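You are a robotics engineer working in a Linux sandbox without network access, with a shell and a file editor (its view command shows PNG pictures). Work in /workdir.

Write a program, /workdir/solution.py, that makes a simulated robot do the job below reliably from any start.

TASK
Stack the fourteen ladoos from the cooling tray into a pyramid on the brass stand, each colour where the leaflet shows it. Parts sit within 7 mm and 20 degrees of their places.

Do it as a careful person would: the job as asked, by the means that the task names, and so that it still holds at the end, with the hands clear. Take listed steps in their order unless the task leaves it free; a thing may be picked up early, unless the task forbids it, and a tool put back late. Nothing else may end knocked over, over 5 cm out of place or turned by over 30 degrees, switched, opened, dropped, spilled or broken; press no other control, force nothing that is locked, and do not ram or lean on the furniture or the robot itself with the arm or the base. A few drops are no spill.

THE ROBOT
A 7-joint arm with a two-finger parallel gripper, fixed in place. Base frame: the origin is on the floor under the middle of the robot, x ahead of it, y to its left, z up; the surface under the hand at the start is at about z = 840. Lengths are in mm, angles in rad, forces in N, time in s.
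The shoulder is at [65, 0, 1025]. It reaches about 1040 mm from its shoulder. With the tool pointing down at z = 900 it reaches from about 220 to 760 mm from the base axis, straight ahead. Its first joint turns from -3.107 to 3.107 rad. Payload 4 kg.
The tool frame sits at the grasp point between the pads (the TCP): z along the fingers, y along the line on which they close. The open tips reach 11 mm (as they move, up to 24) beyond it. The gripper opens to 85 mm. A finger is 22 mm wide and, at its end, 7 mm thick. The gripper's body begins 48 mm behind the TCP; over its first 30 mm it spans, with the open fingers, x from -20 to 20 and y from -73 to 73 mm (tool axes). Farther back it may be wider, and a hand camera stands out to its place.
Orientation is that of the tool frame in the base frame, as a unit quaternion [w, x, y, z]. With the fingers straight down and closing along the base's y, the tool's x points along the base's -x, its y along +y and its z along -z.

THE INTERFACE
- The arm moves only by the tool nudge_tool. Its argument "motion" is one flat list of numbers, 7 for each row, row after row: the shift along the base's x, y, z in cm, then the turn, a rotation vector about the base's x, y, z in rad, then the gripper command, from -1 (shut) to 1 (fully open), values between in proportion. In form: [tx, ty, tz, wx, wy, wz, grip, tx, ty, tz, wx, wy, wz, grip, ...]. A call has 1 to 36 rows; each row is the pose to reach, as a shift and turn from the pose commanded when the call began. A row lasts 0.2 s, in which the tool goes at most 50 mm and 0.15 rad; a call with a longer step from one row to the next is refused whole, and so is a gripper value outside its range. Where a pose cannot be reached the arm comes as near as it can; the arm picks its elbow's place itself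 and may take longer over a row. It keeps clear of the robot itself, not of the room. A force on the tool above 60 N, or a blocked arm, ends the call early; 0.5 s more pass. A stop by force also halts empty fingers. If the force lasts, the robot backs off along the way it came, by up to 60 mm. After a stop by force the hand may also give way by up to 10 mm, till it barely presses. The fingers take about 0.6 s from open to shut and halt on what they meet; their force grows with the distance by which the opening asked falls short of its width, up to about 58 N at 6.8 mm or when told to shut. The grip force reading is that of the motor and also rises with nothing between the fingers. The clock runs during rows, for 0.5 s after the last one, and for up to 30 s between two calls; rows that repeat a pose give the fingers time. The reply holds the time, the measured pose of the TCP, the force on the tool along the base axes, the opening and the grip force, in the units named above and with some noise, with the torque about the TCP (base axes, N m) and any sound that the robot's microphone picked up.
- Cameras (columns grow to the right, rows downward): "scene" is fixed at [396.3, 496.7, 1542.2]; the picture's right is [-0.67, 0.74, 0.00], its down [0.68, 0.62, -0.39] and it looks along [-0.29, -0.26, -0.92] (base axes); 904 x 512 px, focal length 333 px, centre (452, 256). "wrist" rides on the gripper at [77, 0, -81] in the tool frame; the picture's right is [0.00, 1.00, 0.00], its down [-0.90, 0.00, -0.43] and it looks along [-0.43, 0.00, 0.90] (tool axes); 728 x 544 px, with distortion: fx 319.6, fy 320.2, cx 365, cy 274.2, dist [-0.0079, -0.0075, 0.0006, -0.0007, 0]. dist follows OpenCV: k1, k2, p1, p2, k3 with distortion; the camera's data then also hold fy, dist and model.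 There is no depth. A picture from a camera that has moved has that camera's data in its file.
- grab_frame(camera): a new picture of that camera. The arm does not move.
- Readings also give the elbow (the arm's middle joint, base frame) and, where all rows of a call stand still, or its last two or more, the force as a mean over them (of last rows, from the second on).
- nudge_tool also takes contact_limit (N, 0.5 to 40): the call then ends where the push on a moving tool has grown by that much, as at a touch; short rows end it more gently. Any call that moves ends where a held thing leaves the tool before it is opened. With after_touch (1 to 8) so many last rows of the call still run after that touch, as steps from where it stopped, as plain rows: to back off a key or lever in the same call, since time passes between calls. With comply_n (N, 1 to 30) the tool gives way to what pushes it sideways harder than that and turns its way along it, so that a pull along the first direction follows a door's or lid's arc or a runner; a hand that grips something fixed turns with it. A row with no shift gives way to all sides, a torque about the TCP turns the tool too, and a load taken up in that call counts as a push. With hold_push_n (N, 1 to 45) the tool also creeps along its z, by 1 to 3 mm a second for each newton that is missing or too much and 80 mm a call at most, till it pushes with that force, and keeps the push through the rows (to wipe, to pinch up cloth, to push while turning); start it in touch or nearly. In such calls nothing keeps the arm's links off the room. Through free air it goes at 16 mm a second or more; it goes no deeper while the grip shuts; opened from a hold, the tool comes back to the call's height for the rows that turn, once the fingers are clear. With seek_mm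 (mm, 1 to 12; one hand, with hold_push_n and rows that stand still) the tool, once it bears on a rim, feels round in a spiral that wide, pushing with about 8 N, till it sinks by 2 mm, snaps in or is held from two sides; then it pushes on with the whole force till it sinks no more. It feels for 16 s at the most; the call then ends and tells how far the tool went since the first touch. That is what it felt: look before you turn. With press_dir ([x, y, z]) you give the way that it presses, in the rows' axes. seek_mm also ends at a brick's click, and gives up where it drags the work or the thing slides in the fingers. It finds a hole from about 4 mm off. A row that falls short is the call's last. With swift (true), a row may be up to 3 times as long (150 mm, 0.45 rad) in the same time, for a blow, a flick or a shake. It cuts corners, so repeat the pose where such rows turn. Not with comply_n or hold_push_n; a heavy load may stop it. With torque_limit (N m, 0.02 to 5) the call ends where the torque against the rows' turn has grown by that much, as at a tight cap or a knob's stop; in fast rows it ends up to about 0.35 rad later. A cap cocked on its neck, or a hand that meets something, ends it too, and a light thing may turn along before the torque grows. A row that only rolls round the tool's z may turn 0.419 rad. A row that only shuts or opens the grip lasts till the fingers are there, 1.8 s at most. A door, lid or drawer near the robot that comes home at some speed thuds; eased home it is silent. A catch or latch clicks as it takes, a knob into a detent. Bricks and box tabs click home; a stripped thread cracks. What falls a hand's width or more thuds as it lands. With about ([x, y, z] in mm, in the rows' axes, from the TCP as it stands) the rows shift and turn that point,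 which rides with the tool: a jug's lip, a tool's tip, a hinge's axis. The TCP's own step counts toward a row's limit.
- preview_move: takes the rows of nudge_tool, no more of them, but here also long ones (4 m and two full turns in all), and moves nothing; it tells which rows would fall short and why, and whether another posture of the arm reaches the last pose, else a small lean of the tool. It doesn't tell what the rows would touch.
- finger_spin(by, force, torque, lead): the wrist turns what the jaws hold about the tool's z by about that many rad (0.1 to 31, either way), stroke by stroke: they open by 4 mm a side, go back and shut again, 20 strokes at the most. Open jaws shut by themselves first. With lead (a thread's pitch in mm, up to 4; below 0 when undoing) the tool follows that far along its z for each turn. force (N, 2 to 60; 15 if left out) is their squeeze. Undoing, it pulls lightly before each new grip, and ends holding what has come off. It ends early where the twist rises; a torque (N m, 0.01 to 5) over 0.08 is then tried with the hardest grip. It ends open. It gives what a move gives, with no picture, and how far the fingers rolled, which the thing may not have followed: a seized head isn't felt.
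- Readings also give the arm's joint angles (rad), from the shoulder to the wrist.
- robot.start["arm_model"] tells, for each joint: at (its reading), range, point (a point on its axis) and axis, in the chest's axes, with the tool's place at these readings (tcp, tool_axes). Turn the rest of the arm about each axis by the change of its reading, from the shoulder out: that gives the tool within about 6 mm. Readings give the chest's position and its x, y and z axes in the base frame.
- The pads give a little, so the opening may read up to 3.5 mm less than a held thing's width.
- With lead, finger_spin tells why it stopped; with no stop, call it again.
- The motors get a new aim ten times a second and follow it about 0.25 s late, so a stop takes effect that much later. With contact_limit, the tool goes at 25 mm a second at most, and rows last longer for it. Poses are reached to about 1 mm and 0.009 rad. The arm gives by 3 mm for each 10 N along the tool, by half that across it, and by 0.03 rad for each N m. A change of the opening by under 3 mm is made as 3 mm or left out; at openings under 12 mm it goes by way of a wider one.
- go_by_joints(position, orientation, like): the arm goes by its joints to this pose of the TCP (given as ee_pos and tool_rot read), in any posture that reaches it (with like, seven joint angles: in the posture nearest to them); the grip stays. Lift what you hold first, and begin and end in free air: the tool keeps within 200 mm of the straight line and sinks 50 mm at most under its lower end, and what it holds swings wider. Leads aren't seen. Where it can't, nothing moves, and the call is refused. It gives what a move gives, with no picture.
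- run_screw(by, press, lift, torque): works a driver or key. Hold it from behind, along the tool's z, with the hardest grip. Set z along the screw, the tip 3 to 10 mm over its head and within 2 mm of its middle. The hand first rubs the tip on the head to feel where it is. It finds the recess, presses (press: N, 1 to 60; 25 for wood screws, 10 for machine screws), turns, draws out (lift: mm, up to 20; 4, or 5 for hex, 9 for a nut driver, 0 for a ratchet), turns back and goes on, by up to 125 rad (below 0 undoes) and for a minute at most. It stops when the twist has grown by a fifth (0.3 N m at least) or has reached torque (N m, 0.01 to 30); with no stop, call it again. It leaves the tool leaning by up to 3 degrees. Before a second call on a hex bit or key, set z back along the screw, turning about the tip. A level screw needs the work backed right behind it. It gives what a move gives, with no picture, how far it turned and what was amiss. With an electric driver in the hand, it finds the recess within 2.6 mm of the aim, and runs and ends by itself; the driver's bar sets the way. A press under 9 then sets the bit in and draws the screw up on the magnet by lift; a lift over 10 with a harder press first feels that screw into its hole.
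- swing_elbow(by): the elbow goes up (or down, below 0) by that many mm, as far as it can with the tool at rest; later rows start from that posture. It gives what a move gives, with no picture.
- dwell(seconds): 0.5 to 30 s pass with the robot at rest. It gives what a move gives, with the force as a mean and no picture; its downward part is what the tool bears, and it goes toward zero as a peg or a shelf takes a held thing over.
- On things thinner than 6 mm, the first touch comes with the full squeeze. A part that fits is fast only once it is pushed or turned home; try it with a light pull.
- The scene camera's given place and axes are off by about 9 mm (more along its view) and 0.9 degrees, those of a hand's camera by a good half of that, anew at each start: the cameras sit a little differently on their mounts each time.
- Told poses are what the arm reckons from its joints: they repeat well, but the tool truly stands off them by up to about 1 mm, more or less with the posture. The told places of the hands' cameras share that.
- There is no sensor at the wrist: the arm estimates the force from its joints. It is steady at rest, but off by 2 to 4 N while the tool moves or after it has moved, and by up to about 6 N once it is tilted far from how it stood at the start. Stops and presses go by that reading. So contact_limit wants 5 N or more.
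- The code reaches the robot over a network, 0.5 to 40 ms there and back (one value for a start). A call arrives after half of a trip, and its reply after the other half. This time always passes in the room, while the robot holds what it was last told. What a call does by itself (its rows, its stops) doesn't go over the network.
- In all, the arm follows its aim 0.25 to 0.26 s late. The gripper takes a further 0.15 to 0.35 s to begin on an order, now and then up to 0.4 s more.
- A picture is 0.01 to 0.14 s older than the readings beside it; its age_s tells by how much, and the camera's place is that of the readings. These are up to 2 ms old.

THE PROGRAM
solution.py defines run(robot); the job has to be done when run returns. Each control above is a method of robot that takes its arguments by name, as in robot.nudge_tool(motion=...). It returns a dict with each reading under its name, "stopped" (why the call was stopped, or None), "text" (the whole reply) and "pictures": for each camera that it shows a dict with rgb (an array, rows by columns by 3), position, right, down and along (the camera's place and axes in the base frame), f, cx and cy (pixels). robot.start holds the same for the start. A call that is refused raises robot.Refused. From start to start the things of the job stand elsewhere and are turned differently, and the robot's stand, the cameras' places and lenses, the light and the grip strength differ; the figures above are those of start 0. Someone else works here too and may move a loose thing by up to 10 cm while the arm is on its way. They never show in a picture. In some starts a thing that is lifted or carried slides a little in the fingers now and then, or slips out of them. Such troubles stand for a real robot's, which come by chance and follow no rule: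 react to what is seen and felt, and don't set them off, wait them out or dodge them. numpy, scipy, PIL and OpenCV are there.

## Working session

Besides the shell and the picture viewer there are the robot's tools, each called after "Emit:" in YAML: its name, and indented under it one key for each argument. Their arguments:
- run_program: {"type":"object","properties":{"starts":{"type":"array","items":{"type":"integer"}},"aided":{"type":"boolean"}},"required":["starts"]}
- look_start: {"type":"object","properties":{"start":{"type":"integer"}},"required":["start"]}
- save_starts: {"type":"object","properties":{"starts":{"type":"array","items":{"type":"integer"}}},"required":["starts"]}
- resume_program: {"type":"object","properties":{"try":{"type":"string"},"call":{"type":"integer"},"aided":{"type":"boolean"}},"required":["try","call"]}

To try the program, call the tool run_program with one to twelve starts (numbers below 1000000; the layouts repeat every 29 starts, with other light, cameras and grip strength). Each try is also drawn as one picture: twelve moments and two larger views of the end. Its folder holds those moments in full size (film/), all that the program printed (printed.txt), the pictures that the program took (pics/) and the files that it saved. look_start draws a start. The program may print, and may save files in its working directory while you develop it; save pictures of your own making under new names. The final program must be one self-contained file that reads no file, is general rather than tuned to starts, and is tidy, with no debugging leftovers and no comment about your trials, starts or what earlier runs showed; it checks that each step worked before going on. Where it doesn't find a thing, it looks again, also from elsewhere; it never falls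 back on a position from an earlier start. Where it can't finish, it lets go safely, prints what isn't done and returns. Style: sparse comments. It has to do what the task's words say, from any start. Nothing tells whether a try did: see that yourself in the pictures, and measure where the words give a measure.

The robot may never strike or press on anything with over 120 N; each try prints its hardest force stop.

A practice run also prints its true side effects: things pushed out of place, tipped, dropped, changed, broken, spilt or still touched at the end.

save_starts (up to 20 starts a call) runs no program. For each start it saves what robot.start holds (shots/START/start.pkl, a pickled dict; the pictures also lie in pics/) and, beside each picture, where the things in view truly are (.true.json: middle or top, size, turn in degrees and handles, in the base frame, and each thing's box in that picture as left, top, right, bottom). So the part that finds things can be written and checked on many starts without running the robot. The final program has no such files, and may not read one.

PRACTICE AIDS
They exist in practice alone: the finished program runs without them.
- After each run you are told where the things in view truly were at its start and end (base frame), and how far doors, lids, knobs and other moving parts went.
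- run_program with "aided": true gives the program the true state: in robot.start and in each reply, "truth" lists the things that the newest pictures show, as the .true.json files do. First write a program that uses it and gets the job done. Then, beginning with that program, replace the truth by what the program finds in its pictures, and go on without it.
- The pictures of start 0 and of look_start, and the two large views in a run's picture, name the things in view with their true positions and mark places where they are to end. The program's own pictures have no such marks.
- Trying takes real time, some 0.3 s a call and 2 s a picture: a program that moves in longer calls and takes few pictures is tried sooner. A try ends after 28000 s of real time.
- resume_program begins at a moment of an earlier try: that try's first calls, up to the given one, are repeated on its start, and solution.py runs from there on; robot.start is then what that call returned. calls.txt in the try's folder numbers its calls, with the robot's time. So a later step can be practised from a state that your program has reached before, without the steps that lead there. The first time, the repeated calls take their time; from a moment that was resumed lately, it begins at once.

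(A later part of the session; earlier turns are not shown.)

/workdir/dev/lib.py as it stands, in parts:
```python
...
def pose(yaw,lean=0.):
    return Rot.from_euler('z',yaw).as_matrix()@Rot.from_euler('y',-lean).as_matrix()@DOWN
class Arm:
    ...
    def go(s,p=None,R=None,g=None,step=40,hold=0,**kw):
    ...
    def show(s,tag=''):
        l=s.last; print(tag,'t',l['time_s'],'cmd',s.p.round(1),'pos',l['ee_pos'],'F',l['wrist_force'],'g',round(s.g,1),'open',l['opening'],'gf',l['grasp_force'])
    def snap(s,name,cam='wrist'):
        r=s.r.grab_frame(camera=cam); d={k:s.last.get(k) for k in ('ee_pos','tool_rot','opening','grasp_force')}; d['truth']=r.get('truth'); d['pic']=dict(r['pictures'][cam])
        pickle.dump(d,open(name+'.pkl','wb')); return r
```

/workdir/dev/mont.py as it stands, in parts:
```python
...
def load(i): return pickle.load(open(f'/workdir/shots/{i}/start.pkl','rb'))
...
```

Emit:
run_program:
  starts: [7]
  aided: true

```text
start 7: the program ran to its end; ended at 125 s after 114 calls; force stops 0; side effects: none; picture: runs/008_start7/film.png
truly, at the start (base frame, mm): date and nut ladoo middle [699.0, 162.0, 864.0], turned 54.0 degrees; almond besan ladoo middle [695.0, 232.0, 864.0], turned -56.0 degrees; date and nut ladoo middle [767.0, 165.0, 864.0], turned 15.0 degrees; almond besan ladoo middle [499.0, 81.0, 864.0], turned -162.0 degrees; almond besan ladoo middle [763.0, 235.0, 864.0], turned 20.0 degrees; almond besan ladoo middle [491.0, 221.0, 864.0], turned 124.0 degrees; date and nut ladoo middle [495.0, 151.0, 864.0], turned -76.0 degrees; almond besan ladoo middle [563.0, 155.0, 864.0], turned 126.0 degrees; date and nut ladoo middle [631.0, 158.0, 864.0], turned -12.0 degrees; coconut rava ladoo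 middle [627.0, 228.0, 864.0], turned 0.0 degrees; almond besan ladoo middle [702.0, 92.0, 864.0], turned -148.0 degrees; almond besan ladoo middle [567.0, 85.0, 864.0], turned 28.0 degrees; coconut rava ladoo middle [559.0, 225.0, 864.0], turned -131.0 degrees; saffron boondi ladoo middle [635.0, 88.0, 864.0], turned 55.0 degrees; long steel cooling tray middle [631.0, 158.0, 846.0], turned -87.0 degrees; square brass sweet stand middle [550.0, -100.0, 852.0], turned -90.0 degrees
truly, at the end (base frame, mm): date and nut ladoo middle [699.0, 162.0, 864.0], turned 54.0 degrees; almond besan ladoo middle [695.0, 232.0, 864.0], turned -56.0 degrees; date and nut ladoo middle [767.0, 165.0, 864.0], turned 15.0 degrees; almond besan ladoo middle [499.0, 81.0, 864.0], turned -168.0 degrees; almond besan ladoo middle [763.0, 235.0, 864.0], turned 21.0 degrees; almond besan ladoo middle [491.0, 221.0, 864.0], turned 123.0 degrees; date and nut ladoo middle [495.0, 150.0, 864.0], turned 38.0 degrees; almond besan ladoo middle [563.0, 155.0, 864.0], turned 126.0 degrees; date and nut ladoo middle [631.0, 158.0, 864.0], turned -12.0 degrees; coconut rava ladoo middle [627.0, 228.0, 864.0], turned -3.0 degrees; almond besan ladoo middle [703.0, 92.0, 864.0], turned -146.0 degrees; almond besan ladoo middle [567.0, 85.0, 864.0], turned 31.0 degrees; coconut rava ladoo middle [559.0, 225.0, 864.0], turned -143.0 degrees; saffron boondi ladoo middle [635.0, 88.0, 864.0], turned 56.0 degrees; long steel cooling tray middle [631.0, 158.0, 846.0], turned -87.0 degrees; square brass sweet stand middle [550.0, -100.0, 852.0], turned -90.0 degrees
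[499.  81. 864.]
45 [(9.9, 45.3, 0.1)]
38 [(11.0, 39.6, 45.3), (12.0, 40.0, 4.3), (13.0, 40.0, 3.6)]
45 [(14.1, 45.3, 0.1)]
38 [(15.2, 40.0, 5.0), (16.3, 40.0, 5.2), (17.3, 40.0, 4.3)]
54 [(18.4, 54.1, 0.0)]
38 [(19.5, 40.0, 4.8), (20.5, 40.0, 4.8), (21.5, 40.0, 4.2)]
54 [(22.6, 54.1, 0.0)]
38.5 [(24.1, 40.0, 1.7), (25.1, 40.0, 1.5), (26.2, 40.0, 2.2)]
[495. 151. 864.]
40 [(32.1, 40.5, 0.1), (33.1, 40.5, 0.0), (34.1, 40.5, 0.1)]
44 [(35.4, 44.4, 0.0)]
39 [(36.5, 39.6, 0.4), (37.5, 39.6, 0.1), (38.5, 39.6, 0.3)]
44 [(39.4, 44.4, 0.2)]
38 [(40.5, 38.0, 4.8), (41.5, 38.0, 4.7), (42.5, 38.0, 5.1)]
44 [(43.6, 43.9, 0.0)]
37 [(44.8, 38.4, 3.0), (45.8, 38.4, 2.8), (46.8, 38.4, 3.0)]
44 [(47.9, 43.7, 0.0)]
36 [(49.0, 37.5, 5.7), (50.0, 37.5, 5.2), (51.0, 37.5, 5.3)]
44 [(52.1, 43.9, 0.1)]
35 [(53.2, 37.5, 7.0), (54.2, 37.5, 7.4), (55.3, 37.5, 7.3)]
44 [(56.4, 44.4, 0.1)]
33 [(57.5, 36.8, 12.5), (58.5, 36.3, 12.4), (59.5, 36.3, 12.7)]
44 [(60.6, 44.4, 0.1)]
39 [(61.7, 39.6, 0.3), (62.7, 39.6, 0.2), (63.8, 39.6, 0.3)]
44 [(64.9, 44.4, 0.0)]
38 [(65.8, 38.9, 1.6), (66.8, 38.9, 0.5), (67.8, 38.9, 1.1)]
[631 158 864]
39 [(74.3, 40.0, 0.5), (75.3, 39.6, 0.3), (76.3, 39.6, 0.4)]
44 [(77.4, 43.7, 0.0)]
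38 [(78.3, 38.9, 2.2), (79.3, 38.9, 1.8), (80.4, 38.9, 2.0)]
44 [(81.5, 43.9, 0.0)]
37 [(82.6, 38.4, 2.5), (83.6, 38.4, 3.1), (84.6, 38.4, 3.5)]
44 [(85.7, 43.7, 0.1)]
36 [(86.8, 38.0, 5.0), (87.8, 38.0, 4.9), (88.8, 38.0, 5.2)]
44 [(89.8, 43.9, 0.1)]
35 [(90.9, 37.5, 7.4), (91.9, 37.5, 6.9), (92.9, 37.5, 7.4)]
[635.  88. 864.]
39 [(99.0, 40.0, 0.7), (100.0, 40.0, 0.9), (101.0, 40.0, 1.4)]
38 [(102.4, 40.0, 6.0), (103.4, 40.0, 6.1), (104.5, 40.0, 6.3)]
37 [(105.4, 40.0, 8.6), (106.4, 40.0, 8.4), (107.4, 40.0, 8.5)]
36 [(108.3, 39.6, 13.5), (109.3, 39.6, 13.5), (110.3, 39.6, 13.5)]
35 [(111.5, 39.6, 18.1), (112.5, 39.6, 18.5), (113.5, 39.6, 18.6)]
34 [(114.8, 39.6, 27.4), (115.8, 39.6, 27.3), (116.8, 39.6, 27.8)]
33 [(117.5, 39.6, 27.4), (118.5, 39.6, 28.0), (119.5, 39.6, 27.5)]
0 [(120.7, 39.6, 45.3), (121.7, 39.6, 45.8), (122.8, 39.6, 45.3)]
```

```bash
cd /workdir; cat > dev/e4.py <<'E'
def run(robot):
    a=Arm(robot)
    x0=robot.start['ee_pos'][0]
    a.go([500,0,1050],pose(-.8),g=54); a.go([500,0,1000],pose(-2.),g=54); a.go([500,50,960],pose(-3.14))
    L=[t for t in robot.start['truth'] if 'ladoo' in t['name']]
    L.sort(key=lambda t:t['centre'][1]+t['centre'][0]*.8)
    mode=int(x0*10)%3; print('mode',mode)
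    for t in L[:4]:
        B=np.array(t['centre']); print(t['name'])
        a.go(B+[0,0,70],pose(3.14),g=54); a.go(B+[0,0,16],pose(3.14),step=15)
        for g in ([45,38,45,38],[38.5,54,38],[42,39,38,44,38])[mode]:
            o=[]
            for k in range(3 if g<43 else 2):
                r=robot.nudge_tool(motion=[0,0,.011*(-1)**k,0,0,0,g/42.5-1]); o.append((r['time_s'],r['opening'],r['grasp_force'],r['stopped'] and 'STOP'))
            if g<43: print(g,o)
        a.last=r
        a.go(g=54,hold=3); a.go(B+[0,0,70],pose(3.14))
E
cat dev/lib.py dev/e4.py > solution.py; python3 -c "
import pickle
for i in (5,7,12,22): print(i,int(pickle.load(open(f'shots/{i}/start.pkl','rb'))['ee_pos'][0]*10)%3)"
```

```text
5 2
7 2
12 2
22 0
```

Emit:
run_program:
  starts: [5,7,12]
  aided: true

```text
start 5: the program ran to its end; ended at 77 s after 75 calls; force stops 0; side effects: none; picture: runs/009_start5/film.png
truly, at the start (base frame, mm): date and nut ladoo middle [698.0, 134.0, 864.0], turned 49.0 degrees; almond besan ladoo middle [700.0, 204.0, 864.0], turned -61.0 degrees; date and nut ladoo middle [766.0, 132.0, 864.0], turned 10.0 degrees; almond besan ladoo middle [492.0, 72.0, 864.0], turned -167.0 degrees; almond besan ladoo middle [768.0, 202.0, 864.0], turned 15.0 degrees; almond besan ladoo middle [497.0, 212.0, 864.0], turned 119.0 degrees; date and nut ladoo middle [494.0, 142.0, 864.0], turned -81.0 degrees; almond besan ladoo middle [562.0, 139.0, 864.0], turned 121.0 degrees; date and nut ladoo middle [630.0, 137.0, 864.0], turned -17.0 degrees; coconut rava ladoo middle [632.0, 207.0, 864.0], turned -5.0 degrees; almond besan ladoo middle [695.0, 64.0, 864.0], turned -153.0 degrees; almond besan ladoo middle [559.0, 69.0, 864.0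], turned 23.0 degrees; coconut rava ladoo middle [565.0, 209.0, 864.0], turned -136.0 degrees; saffron boondi ladoo middle [627.0, 67.0, 864.0], turned 50.0 degrees; long steel cooling tray middle [630.0, 137.0, 846.0], turned -92.0 degrees; square brass sweet stand middle [550.0, -100.0, 852.0], turned -90.0 degrees
truly, at the end (base frame, mm): date and nut ladoo middle [698.0, 134.0, 864.0], turned 49.0 degrees; almond besan ladoo middle [700.0, 204.0, 864.0], turned -61.0 degrees; date and nut ladoo middle [766.0, 132.0, 864.0], turned 10.0 degrees; almond besan ladoo middle [492.0, 72.0, 864.0], turned -166.0 degrees; almond besan ladoo middle [768.0, 202.0, 864.0], turned 15.0 degrees; almond besan ladoo middle [497.0, 212.0, 864.0], turned 119.0 degrees; date and nut ladoo middle [494.0, 142.0, 864.0], turned -81.0 degrees; almond besan ladoo middle [562.0, 139.0, 864.0], turned 121.0 degrees; date and nut ladoo middle [630.0, 137.0, 864.0], turned -17.0 degrees; coconut rava ladoo middle [632.0, 207.0, 864.0], turned -5.0 degrees; almond besan ladoo middle [695.0, 64.0, 864.0], turned -153.0 degrees; almond besan ladoo middle [559.0, 69.0, 864.0], turned 24.0 degrees; coconut rava ladoo middle [565.0, 209.0, 864.0], turned -136.0 degrees; saffron boondi ladoo middle [627.0, 68.0, 864.0], turned 51.0 degrees; long steel cooling tray middle [630.0, 137.0, 846.0], turned -92.0 degrees; square brass sweet stand middle [550.0, -100.0, 852.0], turned -90.0 degrees
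mode 2
almond besan ladoo
42 [(10.3, 42.5, 0.2, None), (11.0, 42.5, 0.0, None), (11.8, 42.5, 0.0, None)]
39 [(13.0, 40.0, 0.9, None), (13.7, 40.0, 1.0, None), (14.5, 40.0, 1.3, None)]
38 [(15.9, 40.0, 7.1, None), (16.6, 40.0, 7.1, None), (17.4, 40.0, 7.0, None)]
38 [(20.4, 40.0, 5.6, None), (21.1, 40.0, 5.5, None), (21.9, 40.0, 5.6, None)]
almond besan ladoo
42 [(27.9, 42.0, 0.1, None), (28.7, 42.0, 0.0, None), (29.4, 42.0, 0.1, None)]
39 [(30.6, 40.0, 2.7, None), (31.4, 40.0, 1.9, None), (32.1, 40.0, 1.6, None)]
38 [(33.8, 40.0, 6.8, None), (34.5, 40.0, 6.5, None), (35.2, 40.0, 6.8, None)]
38 [(38.2, 40.0, 5.8, None), (39.0, 40.0, 5.7, None), (39.7, 40.0, 6.0, None)]
date and nut ladoo
42 [(46.0, 42.0, 0.1, None), (46.7, 42.0, 0.1, None), (47.5, 42.0, 0.0, None)]
39 [(48.7, 39.2, 0.9, None), (49.4, 39.2, 0.9, None), (50.2, 39.2, 0.8, None)]
38 [(50.9, 39.2, 0.9, None), (51.6, 39.2, 0.9, None), (52.4, 39.2, 0.8, None)]
38 [(55.2, 38.8, 1.8, None), (55.9, 38.8, 1.6, None), (56.6, 38.8, 2.1, None)]
saffron boondi ladoo
42 [(63.1, 42.5, 0.0, None), (63.9, 42.5, 0.1, None), (64.6, 42.5, 0.1, None)]
39 [(65.8, 40.0, 0.8, None), (66.6, 40.0, 0.6, None), (67.3, 40.0, 0.7, None)]
38 [(69.0, 40.0, 22.6, None), (69.7, 47.5, 0.0, 'STOP'), (70.4, 40.0, 5.6, None)]
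38 [(73.2, 40.0, 5.6, None), (73.9, 40.0, 5.6, None), (74.7, 40.0, 5.7, None)]

start 7: the program ran to its end; ended at 77 s after 75 calls; force stops 0; side effects: none; picture: runs/009_start7/film.png
truly, at the start (base frame, mm): date and nut ladoo middle [699.0, 162.0, 864.0], turned 54.0 degrees; almond besan ladoo middle [695.0, 232.0, 864.0], turned -56.0 degrees; date and nut ladoo middle [767.0, 165.0, 864.0], turned 15.0 degrees; almond besan ladoo middle [499.0, 81.0, 864.0], turned -162.0 degrees; almond besan ladoo middle [763.0, 235.0, 864.0], turned 20.0 degrees; almond besan ladoo middle [491.0, 221.0, 864.0], turned 124.0 degrees; date and nut ladoo middle [495.0, 151.0, 864.0], turned -76.0 degrees; almond besan ladoo middle [563.0, 155.0, 864.0], turned 126.0 degrees; date and nut ladoo middle [631.0, 158.0, 864.0], turned -12.0 degrees; coconut rava ladoo middle [627.0, 228.0, 864.0], turned 0.0 degrees; almond besan ladoo middle [702.0, 92.0, 864.0], turned -148.0 degrees; almond besan ladoo middle [567.0, 85.0, 864.0], turned 28.0 degrees; coconut rava ladoo middle [559.0, 225.0, 864.0], turned -131.0 degrees; saffron boondi ladoo middle [635.0, 88.0, 864.0], turned 55.0 degrees; long steel cooling tray middle [631.0, 158.0, 846.0], turned -87.0 degrees; square brass sweet stand middle [550.0, -100.0, 852.0], turned -90.0 degrees
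truly, at the end (base frame, mm): date and nut ladoo middle [699.0, 162.0, 864.0], turned 54.0 degrees; almond besan ladoo middle [695.0, 232.0, 864.0], turned -56.0 degrees; date and nut ladoo middle [767.0, 165.0, 864.0], turned 15.0 degrees; almond besan ladoo middle [499.0, 81.0, 864.0], turned -166.0 degrees; almond besan ladoo middle [763.0, 235.0, 864.0], turned 20.0 degrees; almond besan ladoo middle [491.0, 221.0, 864.0], turned 124.0 degrees; date and nut ladoo middle [495.0, 151.0, 864.0], turned -76.0 degrees; almond besan ladoo middle [563.0, 155.0, 864.0], turned 126.0 degrees; date and nut ladoo middle [631.0, 158.0, 864.0], turned -12.0 degrees; coconut rava ladoo middle [627.0, 228.0, 864.0], turned 0.0 degrees; almond besan ladoo middle [702.0, 92.0, 864.0], turned -148.0 degrees; almond besan ladoo middle [567.0, 85.0, 864.0], turned 28.0 degrees; coconut rava ladoo middle [559.0, 225.0, 864.0], turned -131.0 degrees; saffron boondi ladoo middle [635.0, 89.0, 864.0], turned 55.0 degrees; long steel cooling tray middle [631.0, 158.0, 846.0], turned -87.0 degrees; square brass sweet stand middle [550.0, -100.0, 852.0], turned -90.0 degrees
mode 2
almond besan ladoo
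42 [(10.1, 42.3, 0.0, None), (10.8, 42.3, 0.0, None), (11.5, 42.3, 0.0, None)]
39 [(12.7, 40.0, 1.1, None), (13.4, 40.0, 1.5, None), (14.2, 40.0, 0.8, None)]
38 [(15.9, 40.0, 5.3, None), (16.6, 40.0, 5.3, None), (17.3, 40.0, 4.7, None)]
38 [(20.0, 40.0, 4.7, None), (20.7, 40.0, 5.3, None), (21.4, 40.0, 5.0, None)]
almond besan ladoo
42 [(27.9, 42.1, 0.1, None), (28.6, 42.1, 0.0, None), (29.4, 42.1, 0.0, None)]
39 [(30.6, 40.0, 1.5, None), (31.3, 40.0, 1.5, None), (32.0, 40.0, 1.6, None)]
38 [(33.4, 40.0, 6.7, None), (34.1, 40.0, 6.6, None), (34.8, 40.0, 6.4, None)]
38 [(38.1, 40.0, 5.8, None), (38.8, 40.0, 5.8, None), (39.5, 40.0, 5.6, None)]
date and nut ladoo
42 [(45.8, 42.1, 0.1, None), (46.5, 42.1, 0.1, None), (47.3, 42.1, 0.0, None)]
39 [(48.5, 39.1, 1.0, None), (49.2, 39.1, 0.6, None), (49.9, 39.1, 1.0, None)]
38 [(51.0, 38.9, 1.4, None), (51.7, 38.9, 1.4, None), (52.4, 38.9, 1.0, None)]
38 [(55.6, 38.0, 4.6, None), (56.3, 38.0, 4.8, None), (57.0, 38.0, 4.7, None)]
saffron boondi ladoo
42 [(63.5, 42.1, 0.1, None), (64.2, 42.1, 0.0, None), (64.9, 42.1, 0.0, None)]
39 [(66.1, 40.0, 1.6, None), (66.8, 40.0, 1.7, None), (67.5, 40.0, 1.2, None)]
38 [(68.7, 40.0, 7.0, None), (69.4, 40.0, 6.7, None), (70.1, 40.0, 6.4, None)]
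38 [(73.0, 40.0, 5.4, None), (73.7, 40.0, 5.7, None), (74.4, 40.0, 5.5, None)]

start 12: the program ran to its end; ended at 75 s after 75 calls; force stops 0; side effects: none; picture: runs/009_start12/film.png
truly, at the start (base frame, mm): date and nut ladoo middle [680.0, 152.0, 864.0], turned 59.0 degrees; almond besan ladoo middle [670.0, 222.0, 864.0], turned -51.0 degrees; date and nut ladoo middle [747.0, 162.0, 864.0], turned 20.0 degrees; almond besan ladoo middle [488.0, 54.0, 864.0], turned -156.0 degrees; almond besan ladoo middle [737.0, 231.0, 864.0], turned 26.0 degrees; almond besan ladoo middle [468.0, 193.0, 864.0], turned 129.0 degrees; date and nut ladoo middle [478.0, 123.0, 864.0], turned -71.0 degrees; almond besan ladoo middle [545.0, 133.0, 864.0], turned 131.0 degrees; date and nut ladoo middle [612.0, 143.0, 864.0], turned -7.0 degrees; coconut rava ladoo middle [602.0, 212.0, 864.0], turned 5.0 degrees; almond besan ladoo middle [690.0, 83.0, 864.0], turned -143.0 degrees; almond besan ladoo middle [555.0, 64.0, 864.0], turned 33.0 degrees; coconut rava ladoo middle [535.0, 202.0, 864.0], turned -126.0 degrees; saffron boondi ladoo middle [622.0, 73.0, 864.0], turned 60.0 degrees; long steel cooling tray middle [612.0, 143.0, 846.0], turned -82.0 degrees; square brass sweet stand middle [550.0, -100.0, 852.0], turned -90.0 degrees
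truly, at the end (base frame, mm): date and nut ladoo middle [680.0, 152.0, 864.0], turned 59.0 degrees; almond besan ladoo middle [670.0, 222.0, 864.0], turned -51.0 degrees; date and nut ladoo middle [747.0, 162.0, 864.0], turned 20.0 degrees; almond besan ladoo middle [488.0, 54.0, 864.0], turned -157.0 degrees; almond besan ladoo middle [737.0, 231.0, 864.0], turned 26.0 degrees; almond besan ladoo middle [468.0, 193.0, 864.0], turned 129.0 degrees; date and nut ladoo middle [478.0, 123.0, 864.0], turned -70.0 degrees; almond besan ladoo middle [545.0, 133.0, 864.0], turned 131.0 degrees; date and nut ladoo middle [612.0, 143.0, 864.0], turned -7.0 degrees; coconut rava ladoo middle [602.0, 212.0, 864.0], turned 5.0 degrees; almond besan ladoo middle [690.0, 83.0, 864.0], turned -143.0 degrees; almond besan ladoo middle [555.0, 64.0, 864.0], turned 33.0 degrees; coconut rava ladoo middle [535.0, 202.0, 864.0], turned -126.0 degrees; saffron boondi ladoo middle [622.0, 73.0, 864.0], turned 60.0 degrees; long steel cooling tray middle [612.0, 143.0, 846.0], turned -82.0 degrees; square brass sweet stand middle [550.0, -100.0, 852.0], turned -90.0 degrees
mode 2
almond besan ladoo
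42 [(9.9, 42.5, 0.1, None), (10.6, 42.5, 0.0, None), (11.4, 42.5, 0.0, None)]
39 [(12.6, 40.0, 1.1, None), (13.3, 40.0, 0.7, None), (14.0, 40.0, 1.1, None)]
38 [(15.1, 40.0, 7.4, None), (15.8, 40.0, 7.5, None), (16.6, 40.0, 7.1, None)]
38 [(19.3, 40.0, 5.8, None), (20.0, 40.0, 5.4, None), (20.7, 40.0, 5.6, None)]
date and nut ladoo
42 [(26.9, 42.0, 0.1, None), (27.6, 42.0, 0.0, None), (28.3, 42.0, 0.0, None)]
39 [(29.6, 39.2, 0.7, None), (30.3, 39.2, 0.3, None), (31.0, 39.2, 0.4, None)]
38 [(31.7, 39.2, 1.1, None), (32.4, 39.2, 0.8, None), (33.1, 39.2, 0.9, None)]
38 [(36.1, 38.7, 1.7, None), (36.8, 38.7, 1.2, None), (37.5, 38.7, 1.5, None)]
almond besan ladoo
42 [(43.8, 42.5, 0.0, None), (44.5, 42.5, 0.1, None), (45.2, 42.5, 0.1, None)]
39 [(46.5, 40.0, 1.0, None), (47.2, 40.0, 1.0, None), (47.9, 40.0, 0.8, None)]
38 [(49.9, 40.0, 14.8, 'STOP'), (50.6, 40.0, 5.8, None), (51.3, 40.0, 6.2, None)]
38 [(54.1, 40.0, 5.4, None), (54.8, 40.0, 5.9, None), (55.5, 40.0, 5.1, None)]
almond besan ladoo
42 [(61.8, 42.0, 0.1, None), (62.5, 42.0, 0.0, None), (63.2, 42.0, 0.0, None)]
39 [(64.5, 40.0, 1.8, None), (65.2, 40.0, 2.2, None), (65.9, 40.0, 2.3, None)]
38 [(67.0, 40.0, 7.4, None), (67.7, 40.0, 7.9, None), (68.5, 40.0, 7.7, None)]
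38 [(71.2, 40.0, 6.1, None), (71.9, 40.0, 5.9, None), (72.6, 40.0, 6.4, None)]
```

```bash
cd /workdir; cat > dev/e4.py <<'E'
def run(robot):
    a=Arm(robot)
    a.go([500,0,1050],pose(-.8),g=54); a.go([500,0,1000],pose(-2.),g=54); a.go([500,50,960],pose(-3.14))
    L=[t for t in robot.start['truth'] if 'ladoo' in t['name']]
    L.sort(key=lambda t:t['centre'][1]+t['centre'][0]*.8)
    import collections; res=collections.defaultdict(list); rng=np.random.default_rng(1); sg=1
    for t in L[:5]:
        B=np.array(t['centre']); 
        a.go(B+[0,0,70],pose(3.14),g=54); a.go(B+[0,0,16],pose(3.14),step=15)
        for rep in range(4):
          for g0,g in ((54,38.5),(54,38),(44,38.5),(44,39),(54,37.5)):
            a.go(B+[0,rng.uniform(-1.5,1.5),16],pose(3.14),g=g0,hold=2)
            o=[]
            for k in range(2):
                sg=-sg; r=robot.nudge_tool(motion=[0,0,.011*sg,0,0,0,g/42.5-1]); o.append((r['opening'],r['grasp_force'],r['stopped']))
            a.last=r
            bad=any(x[0]>41 or x[1]>10 or x[2] for x in o)
            res[t['name'][:4]=='date',g0,g].append(str([(x[0],x[1]) for x in o]) if bad else o[-1][1])
        if t['name'][:4]=='date': a.go(g=0,hold=6); a.show('crush')
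        a.go(g=54,hold=3); a.go(B+[0,0,70],pose(3.14))
    for k,v in res.items(): print(k,v)
E
cat dev/lib.py dev/e4.py > solution.py
```

```text
(no output)
```

Emit:
run_program:
  starts: [5,12]
  aided: true

```text
start 5: the program ran to its end; ended at 338 s after 324 calls; force stops 0; side effects: py date broken; picture: runs/010_start5/film.png
truly, at the start (base frame, mm): date and nut ladoo middle [698.0, 134.0, 864.0], turned 49.0 degrees; almond besan ladoo middle [700.0, 204.0, 864.0], turned -61.0 degrees; date and nut ladoo middle [766.0, 132.0, 864.0], turned 10.0 degrees; almond besan ladoo middle [492.0, 72.0, 864.0], turned -167.0 degrees; almond besan ladoo middle [768.0, 202.0, 864.0], turned 15.0 degrees; almond besan ladoo middle [497.0, 212.0, 864.0], turned 119.0 degrees; date and nut ladoo middle [494.0, 142.0, 864.0], turned -81.0 degrees; almond besan ladoo middle [562.0, 139.0, 864.0], turned 121.0 degrees; date and nut ladoo middle [630.0, 137.0, 864.0], turned -17.0 degrees; coconut rava ladoo middle [632.0, 207.0, 864.0], turned -5.0 degrees; almond besan ladoo middle [695.0, 64.0, 864.0], turned -153.0 degrees; almond besan ladoo middle [559.0, 69.0, 864.0], turned 23.0 degrees; coconut rava ladoo middle [565.0, 209.0, 864.0], turned -136.0 degrees; saffron boondi ladoo middle [627.0, 67.0, 864.0], turned 50.0 degrees; long steel cooling tray middle [630.0, 137.0, 846.0], turned -92.0 degrees; square brass sweet stand middle [550.0, -100.0, 852.0], turned -90.0 degrees
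truly, at the end (base frame, mm): date and nut ladoo middle [698.0, 134.0, 864.0], turned 49.0 degrees; almond besan ladoo middle [700.0, 204.0, 864.0], turned -61.0 degrees; date and nut ladoo middle [766.0, 132.0, 864.0], turned 10.0 degrees; almond besan ladoo middle [491.0, 71.0, 864.0], turned -144.0 degrees; almond besan ladoo middle [768.0, 202.0, 864.0], turned 15.0 degrees; almond besan ladoo middle [497.0, 211.0, 864.0], turned 118.0 degrees; date and nut ladoo middle [494.0, 141.0, 854.0], turned 136.0 degrees; almond besan ladoo middle [562.0, 140.0, 864.0], turned 124.0 degrees; date and nut ladoo middle [630.0, 137.0, 864.0], turned -17.0 degrees; coconut rava ladoo middle [632.0, 206.0, 864.0], turned -6.0 degrees; almond besan ladoo middle [695.0, 64.0, 864.0], turned -154.0 degrees; almond besan ladoo middle [559.0, 70.0, 864.0], turned 4.0 degrees; coconut rava ladoo middle [564.0, 209.0, 864.0], turned -134.0 degrees; saffron boondi ladoo middle [628.0, 67.0, 864.0], turned 35.0 degrees; long steel cooling tray middle [630.0, 136.0, 846.0], turned -92.0 degrees; square brass sweet stand middle [550.0, -100.0, 852.0], turned -90.0 degrees
crush t 203.1 cmd [494.  141.9 880. ] pos [493.8, 141.4, 880.2] F [0.2, 0.0, 0.0] g 0 open 18.0 gf 38.5
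(False, 54, 38.5) [3.8, 2.0, 1.9, 2.8, 2.2, 2.2, 2.0, 2.6, 2.9, 1.9, 2.2, 2.4, 2.2, 2.3, 2.9, 2.2]
(False, 54, 38) [4.6, 4.2, '[(40.0, 4.8), (40.0, 4.4)]', '[(39.5, 51.9), (40.0, 6.4)]', 4.1, '[(40.0, 51.0), (40.0, 4.1)]', '[(39.5, 51.2), (40.0, 5.8)]', 3.7, 4.1, 4.2, 4.0, 4.2, 3.5, '[(40.0, 2.4), (46.0, 0.0)]', 3.9, 4.3]
(False, 44, 38.5) [2.2, 2.2, 1.7, 2.5, 1.7, 4.4, 1.9, 1.7, 1.8, 1.7, 1.7, 1.8, 1.8, 4.5, 1.5, 1.5]
(False, 44, 39) [0.9, 1.1, 1.5, 0.7, 1.4, 2.0, 1.0, 1.1, 1.2, 0.5, 1.1, 1.0, 0.6, 2.1, 1.1, 0.4]
(False, 54, 37.5) [6.7, 6.7, 6.5, 6.7, 6.6, 7.6, 6.5, 7.2, 6.3, 6.5, 6.7, 6.9, 6.7, 7.5, 6.8, 7.3]
(True, 54, 38.5) [1.3, 0.7, 1.3, 1.0]
(True, 54, 38) [2.2, 2.6, 1.7, 1.7]
(True, 44, 38.5) [1.3, 1.2, 1.8, 2.1]
(True, 44, 39) [0.6, 1.0, 1.6, 1.2]
(True, 54, 37.5) [6.9, 5.6, 6.4, 6.2]

start 12: the program ran to its end; ended at 332 s after 324 calls; force stops 0; side effects: py date broken; picture: runs/010_start12/film.png
truly, at the start (base frame, mm): date and nut ladoo middle [680.0, 152.0, 864.0], turned 59.0 degrees; almond besan ladoo middle [670.0, 222.0, 864.0], turned -51.0 degrees; date and nut ladoo middle [747.0, 162.0, 864.0], turned 20.0 degrees; almond besan ladoo middle [488.0, 54.0, 864.0], turned -156.0 degrees; almond besan ladoo middle [737.0, 231.0, 864.0], turned 26.0 degrees; almond besan ladoo middle [468.0, 193.0, 864.0], turned 129.0 degrees; date and nut ladoo middle [478.0, 123.0, 864.0], turned -71.0 degrees; almond besan ladoo middle [545.0, 133.0, 864.0], turned 131.0 degrees; date and nut ladoo middle [612.0, 143.0, 864.0], turned -7.0 degrees; coconut rava ladoo middle [602.0, 212.0, 864.0], turned 5.0 degrees; almond besan ladoo middle [690.0, 83.0, 864.0], turned -143.0 degrees; almond besan ladoo middle [555.0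, 64.0, 864.0], turned 33.0 degrees; coconut rava ladoo middle [535.0, 202.0, 864.0], turned -126.0 degrees; saffron boondi ladoo middle [622.0, 73.0, 864.0], turned 60.0 degrees; long steel cooling tray middle [612.0, 143.0, 846.0], turned -82.0 degrees; square brass sweet stand middle [550.0, -100.0, 852.0], turned -90.0 degrees
truly, at the end (base frame, mm): date and nut ladoo middle [680.0, 152.0, 864.0], turned 59.0 degrees; almond besan ladoo middle [670.0, 222.0, 864.0], turned -51.0 degrees; date and nut ladoo middle [747.0, 162.0, 864.0], turned 21.0 degrees; almond besan ladoo middle [488.0, 55.0, 864.0], turned 159.0 degrees; almond besan ladoo middle [737.0, 231.0, 864.0], turned 26.0 degrees; almond besan ladoo middle [468.0, 193.0, 864.0], turned 111.0 degrees; date and nut ladoo middle [478.0, 120.0, 854.0], turned -88.0 degrees; almond besan ladoo middle [546.0, 134.0, 864.0], turned 159.0 degrees; date and nut ladoo middle [613.0, 143.0, 864.0], turned -7.0 degrees; coconut rava ladoo middle [603.0, 212.0, 864.0], turned 5.0 degrees; almond besan ladoo middle [690.0, 83.0, 864.0], turned -142.0 degrees; almond besan ladoo middle [554.0, 64.0, 864.0], turned 26.0 degrees; coconut rava ladoo middle [535.0, 202.0, 864.0], turned -131.0 degrees; saffron boondi ladoo middle [622.0, 73.0, 864.0], turned 61.0 degrees; long steel cooling tray middle [613.0, 143.0, 846.0], turned -82.0 degrees; square brass sweet stand middle [550.0, -100.0, 852.0], turned -90.0 degrees
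crush t 134.7 cmd [478.  121.7 880. ] pos [478.1, 121.9, 879.2] F [-1.4, -0.6, -1.1] g 0 open 17.6 gf 52.6
(False, 54, 38.5) [4.0, 2.3, 2.4, 2.2, 3.1, 2.3, 1.8, 1.7, 2.4, 2.4, 2.4, 2.0, 1.5, 2.3, 2.1, 2.3]
(False, 54, 38) [4.5, 3.8, 3.6, 3.2, 4.9, 3.9, 4.1, 4.0, 3.7, 3.9, 3.4, 4.1, 3.2, 3.5, 4.4, '[(40.0, 19.3), (40.0, 9.5)]']
(False, 44, 38.5) [1.7, 1.9, 1.6, 2.1, 1.5, 2.2, 1.8, 1.3, 1.5, 1.9, 2.2, 1.7, 1.2, 2.1, 2.1, 2.4]
(False, 44, 39) [0.8, 0.8, 1.3, 1.1, 1.0, 0.6, 0.7, 0.6, 0.8, 0.9, 1.0, 1.1, 0.9, 0.5, 0.9, 0.9]
(False, 54, 37.5) [6.1, 6.8, 6.2, 6.4, 6.9, 6.3, 6.6, 6.6, 6.6, 6.7, 6.1, 6.0, 6.3, 7.3, 6.7, 6.6]
(True, 54, 38.5) [0.9, 0.8, 0.0, 0.0]
(True, 54, 38) [2.1, '[(35.2, 29.9), (38.5, 0.1)]', 0.0, 0.1]
(True, 44, 38.5) [1.5, 0.0, 0.1, 0.1]
(True, 44, 39) [0.5, 0.1, 0.0, 0.0]
(True, 54, 37.5) [2.3, 0.0, 0.1, 0.1]
```

```bash
cd /workdir; cat > dev/e4.py <<'E'
def run(robot):
    a=Arm(robot)
    sg=1 if robot.start['joint angles'][6]<0 else -1
    a.go([500,0,1050],pose(.8*sg),g=54); a.go([500,0,1000],pose(2.*sg),g=54); a.go([500,50,960],pose(-3.14))
    L=[t for t in robot.start['truth'] if 'ladoo' in t['name']]
    L.sort(key=lambda t:t['centre'][1]+t['centre'][0]*.8)
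    L=[t for t in L if t['name'][:4]=='date'][:3]+[t for t in L if t['name'][:4]!='date'][:3]
    import collections; res=collections.defaultdict(list); rng=np.random.default_rng(1); sg=1
    for t in L:
        B=np.array(t['centre']); date=t['name'][:4]=='date'
        a.go(B+[0,0,70],pose(3.14),g=54); a.go(B+[0,0,16],pose(3.14),step=15)
        for g in 4*((38.5,37.5,37.25,37,36.75,36.5,36.25,36,35.5) if date else (38.8,38.6,38.4,38.2,37.8,37.6,37.4,37.2,37)):
            y=rng.uniform(-.1,.1); sg=-sg
            r=robot.nudge_tool(motion=[0,y,0,0,0,0,54/42.5-1]*4+[0,y,0,0,0,0,g/42.5-1]+[0,y,.011*sg,0,0,0,g/42.5-1]); o=[(r['opening'],r['grasp_force'],r['stopped'])]
            r=robot.nudge_tool(motion=[0,-y,0,0,0,0,g/42.5-1]); o.append((r['opening'],r['grasp_force'],r['stopped']))
            a.last=r
            bad=any(x[0]>41 or x[1]>12 or x[2] for x in o)
            res[date,g].append(str([(x[0],x[1]) for x in o]) if bad else o[-1][1])
            if bad and date: break
        a.go(g=54,hold=3); a.go(B+[0,0,70],pose(3.14))
    for k,v in res.items(): print(k,*v)
E
cat dev/lib.py dev/e4.py > solution.py
```

```text
(no output)
```

Emit:
run_program:
  starts: [8,12]
  aided: true

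```text
start 8: the program ran to its end; ended at 463 s after 275 calls; force stops 0; side effects: py date broken; py date broken; picture: runs/011_start8/film.png
truly, at the start (base frame, mm): date and nut ladoo middle [686.0, 123.0, 864.0], turned 46.0 degrees; almond besan ladoo middle [692.0, 193.0, 864.0], turned -64.0 degrees; date and nut ladoo middle [754.0, 117.0, 864.0], turned 7.0 degrees; almond besan ladoo middle [477.0, 71.0, 864.0], turned -170.0 degrees; almond besan ladoo middle [760.0, 187.0, 864.0], turned 12.0 degrees; almond besan ladoo middle [489.0, 210.0, 864.0], turned 116.0 degrees; date and nut ladoo middle [483.0, 141.0, 864.0], turned -84.0 degrees; almond besan ladoo middle [550.0, 135.0, 864.0], turned 118.0 degrees; date and nut ladoo middle [618.0, 129.0, 864.0], turned -20.0 degrees; coconut rava ladoo middle [624.0, 199.0, 864.0], turned -8.0 degrees; almond besan ladoo middle [680.0, 53.0, 864.0], turned -156.0 degrees; almond besan ladoo middle [544.0, 65.0, 864.0], turned 20.0 degrees; coconut rava ladoo middle [557.0, 204.0, 864.0], turned -139.0 degrees; saffron boondi ladoo middle [612.0, 59.0, 864.0], turned 47.0 degrees; steel sugar bowl middle [550.0, -310.0, 871.0], turned -90.0 degrees; square brass sweet stand middle [550.0, -100.0, 852.0], turned -90.0 degrees
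truly, at the end (base frame, mm): date and nut ladoo middle [686.0, 123.0, 864.0], turned 46.0 degrees; almond besan ladoo middle [692.0, 193.0, 864.0], turned -64.0 degrees; date and nut ladoo middle [754.0, 117.0, 864.0], turned 7.0 degrees; almond besan ladoo middle [477.0, 70.0, 864.0], turned 164.0 degrees; almond besan ladoo middle [760.0, 187.0, 864.0], turned 12.0 degrees; almond besan ladoo middle [489.0, 210.0, 864.0], turned 116.0 degrees; date and nut ladoo middle [483.0, 141.0, 862.0], turned -85.0 degrees; almond besan ladoo middle [551.0, 135.0, 864.0], turned 118.0 degrees; date and nut ladoo middle [618.0, 130.0, 862.0], turned -20.0 degrees; coconut rava ladoo middle [624.0, 199.0, 864.0], turned -7.0 degrees; almond besan ladoo middle [680.0, 53.0, 864.0], turned -158.0 degrees; almond besan ladoo middle [545.0, 65.0, 864.0], turned 35.0 degrees; coconut rava ladoo middle [557.0, 205.0, 864.0], turned -134.0 degrees; saffron boondi ladoo middle [613.0, 60.0, 864.0], turned 46.0 degrees; long steel cooling tray middle [618.0, 129.0, 846.0], turned -95.0 degrees; square brass sweet stand middle [550.0, -100.0, 852.0], turned -90.0 degrees
(True, 38.5) 1.7 1.3 1.3 1.7
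(True, 37.5) 3.1 6.6 [(37.6, 0.0), (37.6, 0.0)] [(46.8, 1.9), (38.4, 3.2)]
(True, 37.25) 3.4 [(37.6, 0.1), (38.1, 0.1)]
(True, 37) 4.5
(True, 36.75) 4.5
(True, 36.5) 5.4
(True, 36.25) 4.7
(True, 36) 4.7
(True, 35.5) 8.1
(False, 38.8) 2.7 3.3 2.7 3.1 3.3 3.4 3.0 3.8 3.5 3.7 3.6 3.9
(False, 38.6) 4.1 1.1 1.1 5.2 1.4 1.3 1.2 1.5 1.3 1.8 2.0 1.1
(False, 38.4) 5.1 3.4 4.2 5.5 3.8 3.3 3.0 3.3 3.5 3.4 3.5 3.5
(False, 38.2) 5.2 5.1 5.1 5.5 4.3 4.7 4.8 4.6 4.5 5.4 4.6 4.8
(False, 37.8) 5.6 5.4 5.4 5.1 5.2 5.0 5.7 6.2 5.6 6.1 5.3 5.3
(False, 37.6) 6.9 6.6 6.9 7.0 5.4 6.8 5.3 5.5 7.1 7.5 7.2 7.0
(False, 37.4) 7.6 7.3 6.7 7.2 6.4 7.5 7.3 6.9 7.4 7.5 7.7 7.4
(False, 37.2) 11.5 11.4 9.9 10.9 11.6 [(40.0, 12.2), (40.0, 11.3)] 11.1 11.5 11.8 11.8 [(40.0, 12.1), (40.0, 11.3)] 11.3
(False, 37) 11.5 11.2 10.7 11.7 [(39.6, 14.6), (39.6, 14.4)] 10.5 [(39.6, 13.5), (39.6, 14.2)] [(39.6, 14.2), (39.6, 14.0)] [(40.0, 13.9), (40.0, 15.0)] [(39.6, 15.1), (39.6, 14.7)] [(40.0, 14.3), (40.0, 14.4)] [(40.0, 14.1), (40.0, 14.0)]

start 12: the program ran to its end; ended at 450 s after 271 calls; force stops 0; side effects: py date broken; py date broken; py date broken; picture: runs/011_start12/film.png
truly, at the start (base frame, mm): date and nut ladoo middle [680.0, 152.0, 864.0], turned 59.0 degrees; almond besan ladoo middle [670.0, 222.0, 864.0], turned -51.0 degrees; date and nut ladoo middle [747.0, 162.0, 864.0], turned 20.0 degrees; almond besan ladoo middle [488.0, 54.0, 864.0], turned -156.0 degrees; almond besan ladoo middle [737.0, 231.0, 864.0], turned 26.0 degrees; almond besan ladoo middle [468.0, 193.0, 864.0], turned 129.0 degrees; date and nut ladoo middle [478.0, 123.0, 864.0], turned -71.0 degrees; almond besan ladoo middle [545.0, 133.0, 864.0], turned 131.0 degrees;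 date and nut ladoo middle [612.0, 143.0, 864.0], turned -7.0 degrees; coconut rava ladoo middle [602.0, 212.0, 864.0], turned 5.0 degrees; almond besan ladoo middle [690.0, 83.0, 864.0], turned -143.0 degrees; almond besan ladoo middle [555.0, 64.0, 864.0], turned 33.0 degrees; coconut rava ladoo middle [535.0, 202.0, 864.0], turned -126.0 degrees; saffron boondi ladoo middle [622.0, 73.0, 864.0], turned 60.0 degrees; long steel cooling tray middle [612.0, 143.0, 846.0], turned -82.0 degrees; square brass sweet stand middle [550.0, -100.0, 852.0], turned -90.0 degrees
truly, at the end (base frame, mm): date and nut ladoo middle [680.0, 154.0, 862.0], turned 60.0 degrees; almond besan ladoo middle [670.0, 222.0, 864.0], turned -50.0 degrees; date and nut ladoo middle [747.0, 162.0, 864.0], turned 20.0 degrees; almond besan ladoo middle [488.0, 55.0, 864.0], turned -160.0 degrees; almond besan ladoo middle [737.0, 232.0, 864.0], turned 25.0 degrees; almond besan ladoo middle [468.0, 193.0, 864.0], turned 145.0 degrees; date and nut ladoo middle [478.0, 123.0, 861.0], turned -55.0 degrees; almond besan ladoo middle [545.0, 133.0, 864.0], turned 130.0 degrees; date and nut ladoo middle [612.0, 145.0, 862.0], turned -9.0 degrees; coconut rava ladoo middle [602.0, 212.0, 864.0], turned 10.0 degrees; almond besan ladoo middle [690.0, 83.0, 864.0], turned -151.0 degrees; almond besan ladoo middle [555.0, 65.0, 864.0], turned 43.0 degrees; coconut rava ladoo middle [535.0, 203.0, 864.0], turned -110.0 degrees; saffron boondi ladoo middle [622.0, 74.0, 864.0], turned 58.0 degrees; long steel cooling tray middle [612.0, 144.0, 846.0], turned -82.0 degrees; square brass sweet stand middle [550.0, -100.0, 852.0], turned -90.0 degrees
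(True, 38.5) 1.4 0.8 0.8
(True, 37.5) 1.8 2.8 [(37.6, 0.0), (37.6, 0.1)]
(True, 37.25) 3.6 [(37.6, 0.1), (37.6, 0.0)]
(True, 37) 3.5
(True, 36.75) 4.5
(True, 36.5) 4.7
(True, 36.25) 4.4
(True, 36) 5.0
(True, 35.5) [(36.1, 0.1), (36.1, 0.0)]
(False, 38.8) 3.8 2.8 3.2 2.6 2.2 2.6 2.9 2.7 2.2 2.7 3.3 2.1
(False, 38.6) 1.5 4.6 3.9 4.6 1.6 4.1 4.1 4.7 1.3 1.6 1.7 1.6
(False, 38.4) 3.6 4.9 4.0 4.3 3.4 5.0 5.5 4.5 3.4 3.0 3.8 2.9
(False, 38.2) 4.5 5.2 5.2 5.0 4.5 4.9 4.8 5.2 4.5 4.4 4.5 4.3
(False, 37.8) 4.3 4.8 5.0 5.5 5.1 4.8 5.5 5.1 5.5 4.8 4.6 4.8
(False, 37.6) 6.5 6.9 5.9 6.5 6.3 6.6 6.3 6.9 9.0 5.3 5.2 5.2
(False, 37.4) 6.7 6.7 7.0 6.6 6.9 6.8 6.8 6.5 6.1 6.9 6.3 6.4
(False, 37.2) 9.0 9.5 9.2 9.4 9.5 9.8 9.8 8.9 8.5 12.0 10.7 11.0
(False, 37) 10.8 10.2 10.6 10.4 9.9 10.6 10.6 10.3 11.1 [(40.0, 13.3), (40.0, 14.0)] 10.3 [(39.6, 13.8), (39.6, 13.8)]
```

```bash
cd /workdir
cat > dev/e4.py <<'E'
def run(robot):
    a=Arm(robot)
    sg=1 if robot.start['joint angles'][6]<0 else -1
    a.go([500,0,1050],pose(.8*sg),g=54); a.go([500,0,1000],pose(2.*sg),g=54); a.go([500,50,960],pose(-3.14))
    L=[t for t in robot.start['truth'] if 'ladoo' in t['name']]
    L.sort(key=lambda t:t['centre'][1]+t['centre'][0]*.8)
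    L=[t for t in L if t['name'][:4]=='date'][:3]
    import collections; res=collections.defaultdict(list); rng=np.random.default_rng(1); sg=1
    for t in L:
        B=np.array(t['centre']); date=t['name'][:4]=='date'
        a.go(B+[0,0,70],pose(3.14),g=54); a.go(B+[0,0,16],pose(3.14),step=15)
        for g0,g in 7*((54,38.3),(54,38.5),(54,38.8),(43,38.3),(43,38.5),(43,38.8)):
            y=rng.uniform(-.25,.25); sg=-sg
            r=robot.nudge_tool(motion=[0,0,0,0,0,0,54/42.5-1]+[0,y,0,0,0,0,54/42.5-1]*2+[0,y,0,0,0,0,g0/42.5-1]*2+[0,y,0,0,0,0,g/42.5-1]+[0,y,.011*sg,0,0,0,g/42.5-1]); o=[(r['opening'],r['grasp_force'],r['stopped'])]
            r=robot.nudge_tool(motion=[0,-y,0,0,0,0,g/42.5-1]); o.append((r['opening'],r['grasp_force'],r['stopped']))
            a.last=r
            bad=any(x[0]>41 or x[1]>12 or x[2] or x[1]<.15 for x in o)
            res[g0,g].append(str([(x[0],x[1]) for x in o]) if bad else o[-1][1])
        a.go(g=54,hold=3); a.go(B+[0,0,16],pose(3.14)); a.go(g=38.5,hold=3)
        for P in ([0,0,76],[0,-200,76],[0,0,76]):
            a.go(B+P,pose(3.14),step=35); r=a.snap('x'); c=min((t['centre'] for t in r['truth']),key=lambda c:np.linalg.norm(np.array(c)-a.p)); print(np.round(np.array(c)-a.last['ee_pos'],1),a.last['opening'],a.last['grasp_force'])
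        a.go(B+[0,0,17],pose(3.14),step=15)
        a.go(g=54,hold=3); a.go(B+[0,0,70],pose(3.14))
    for k,v in res.items(): print(k,*v)
E
cat dev/lib.py dev/e4.py > solution.py
```

```text
(no output)
```

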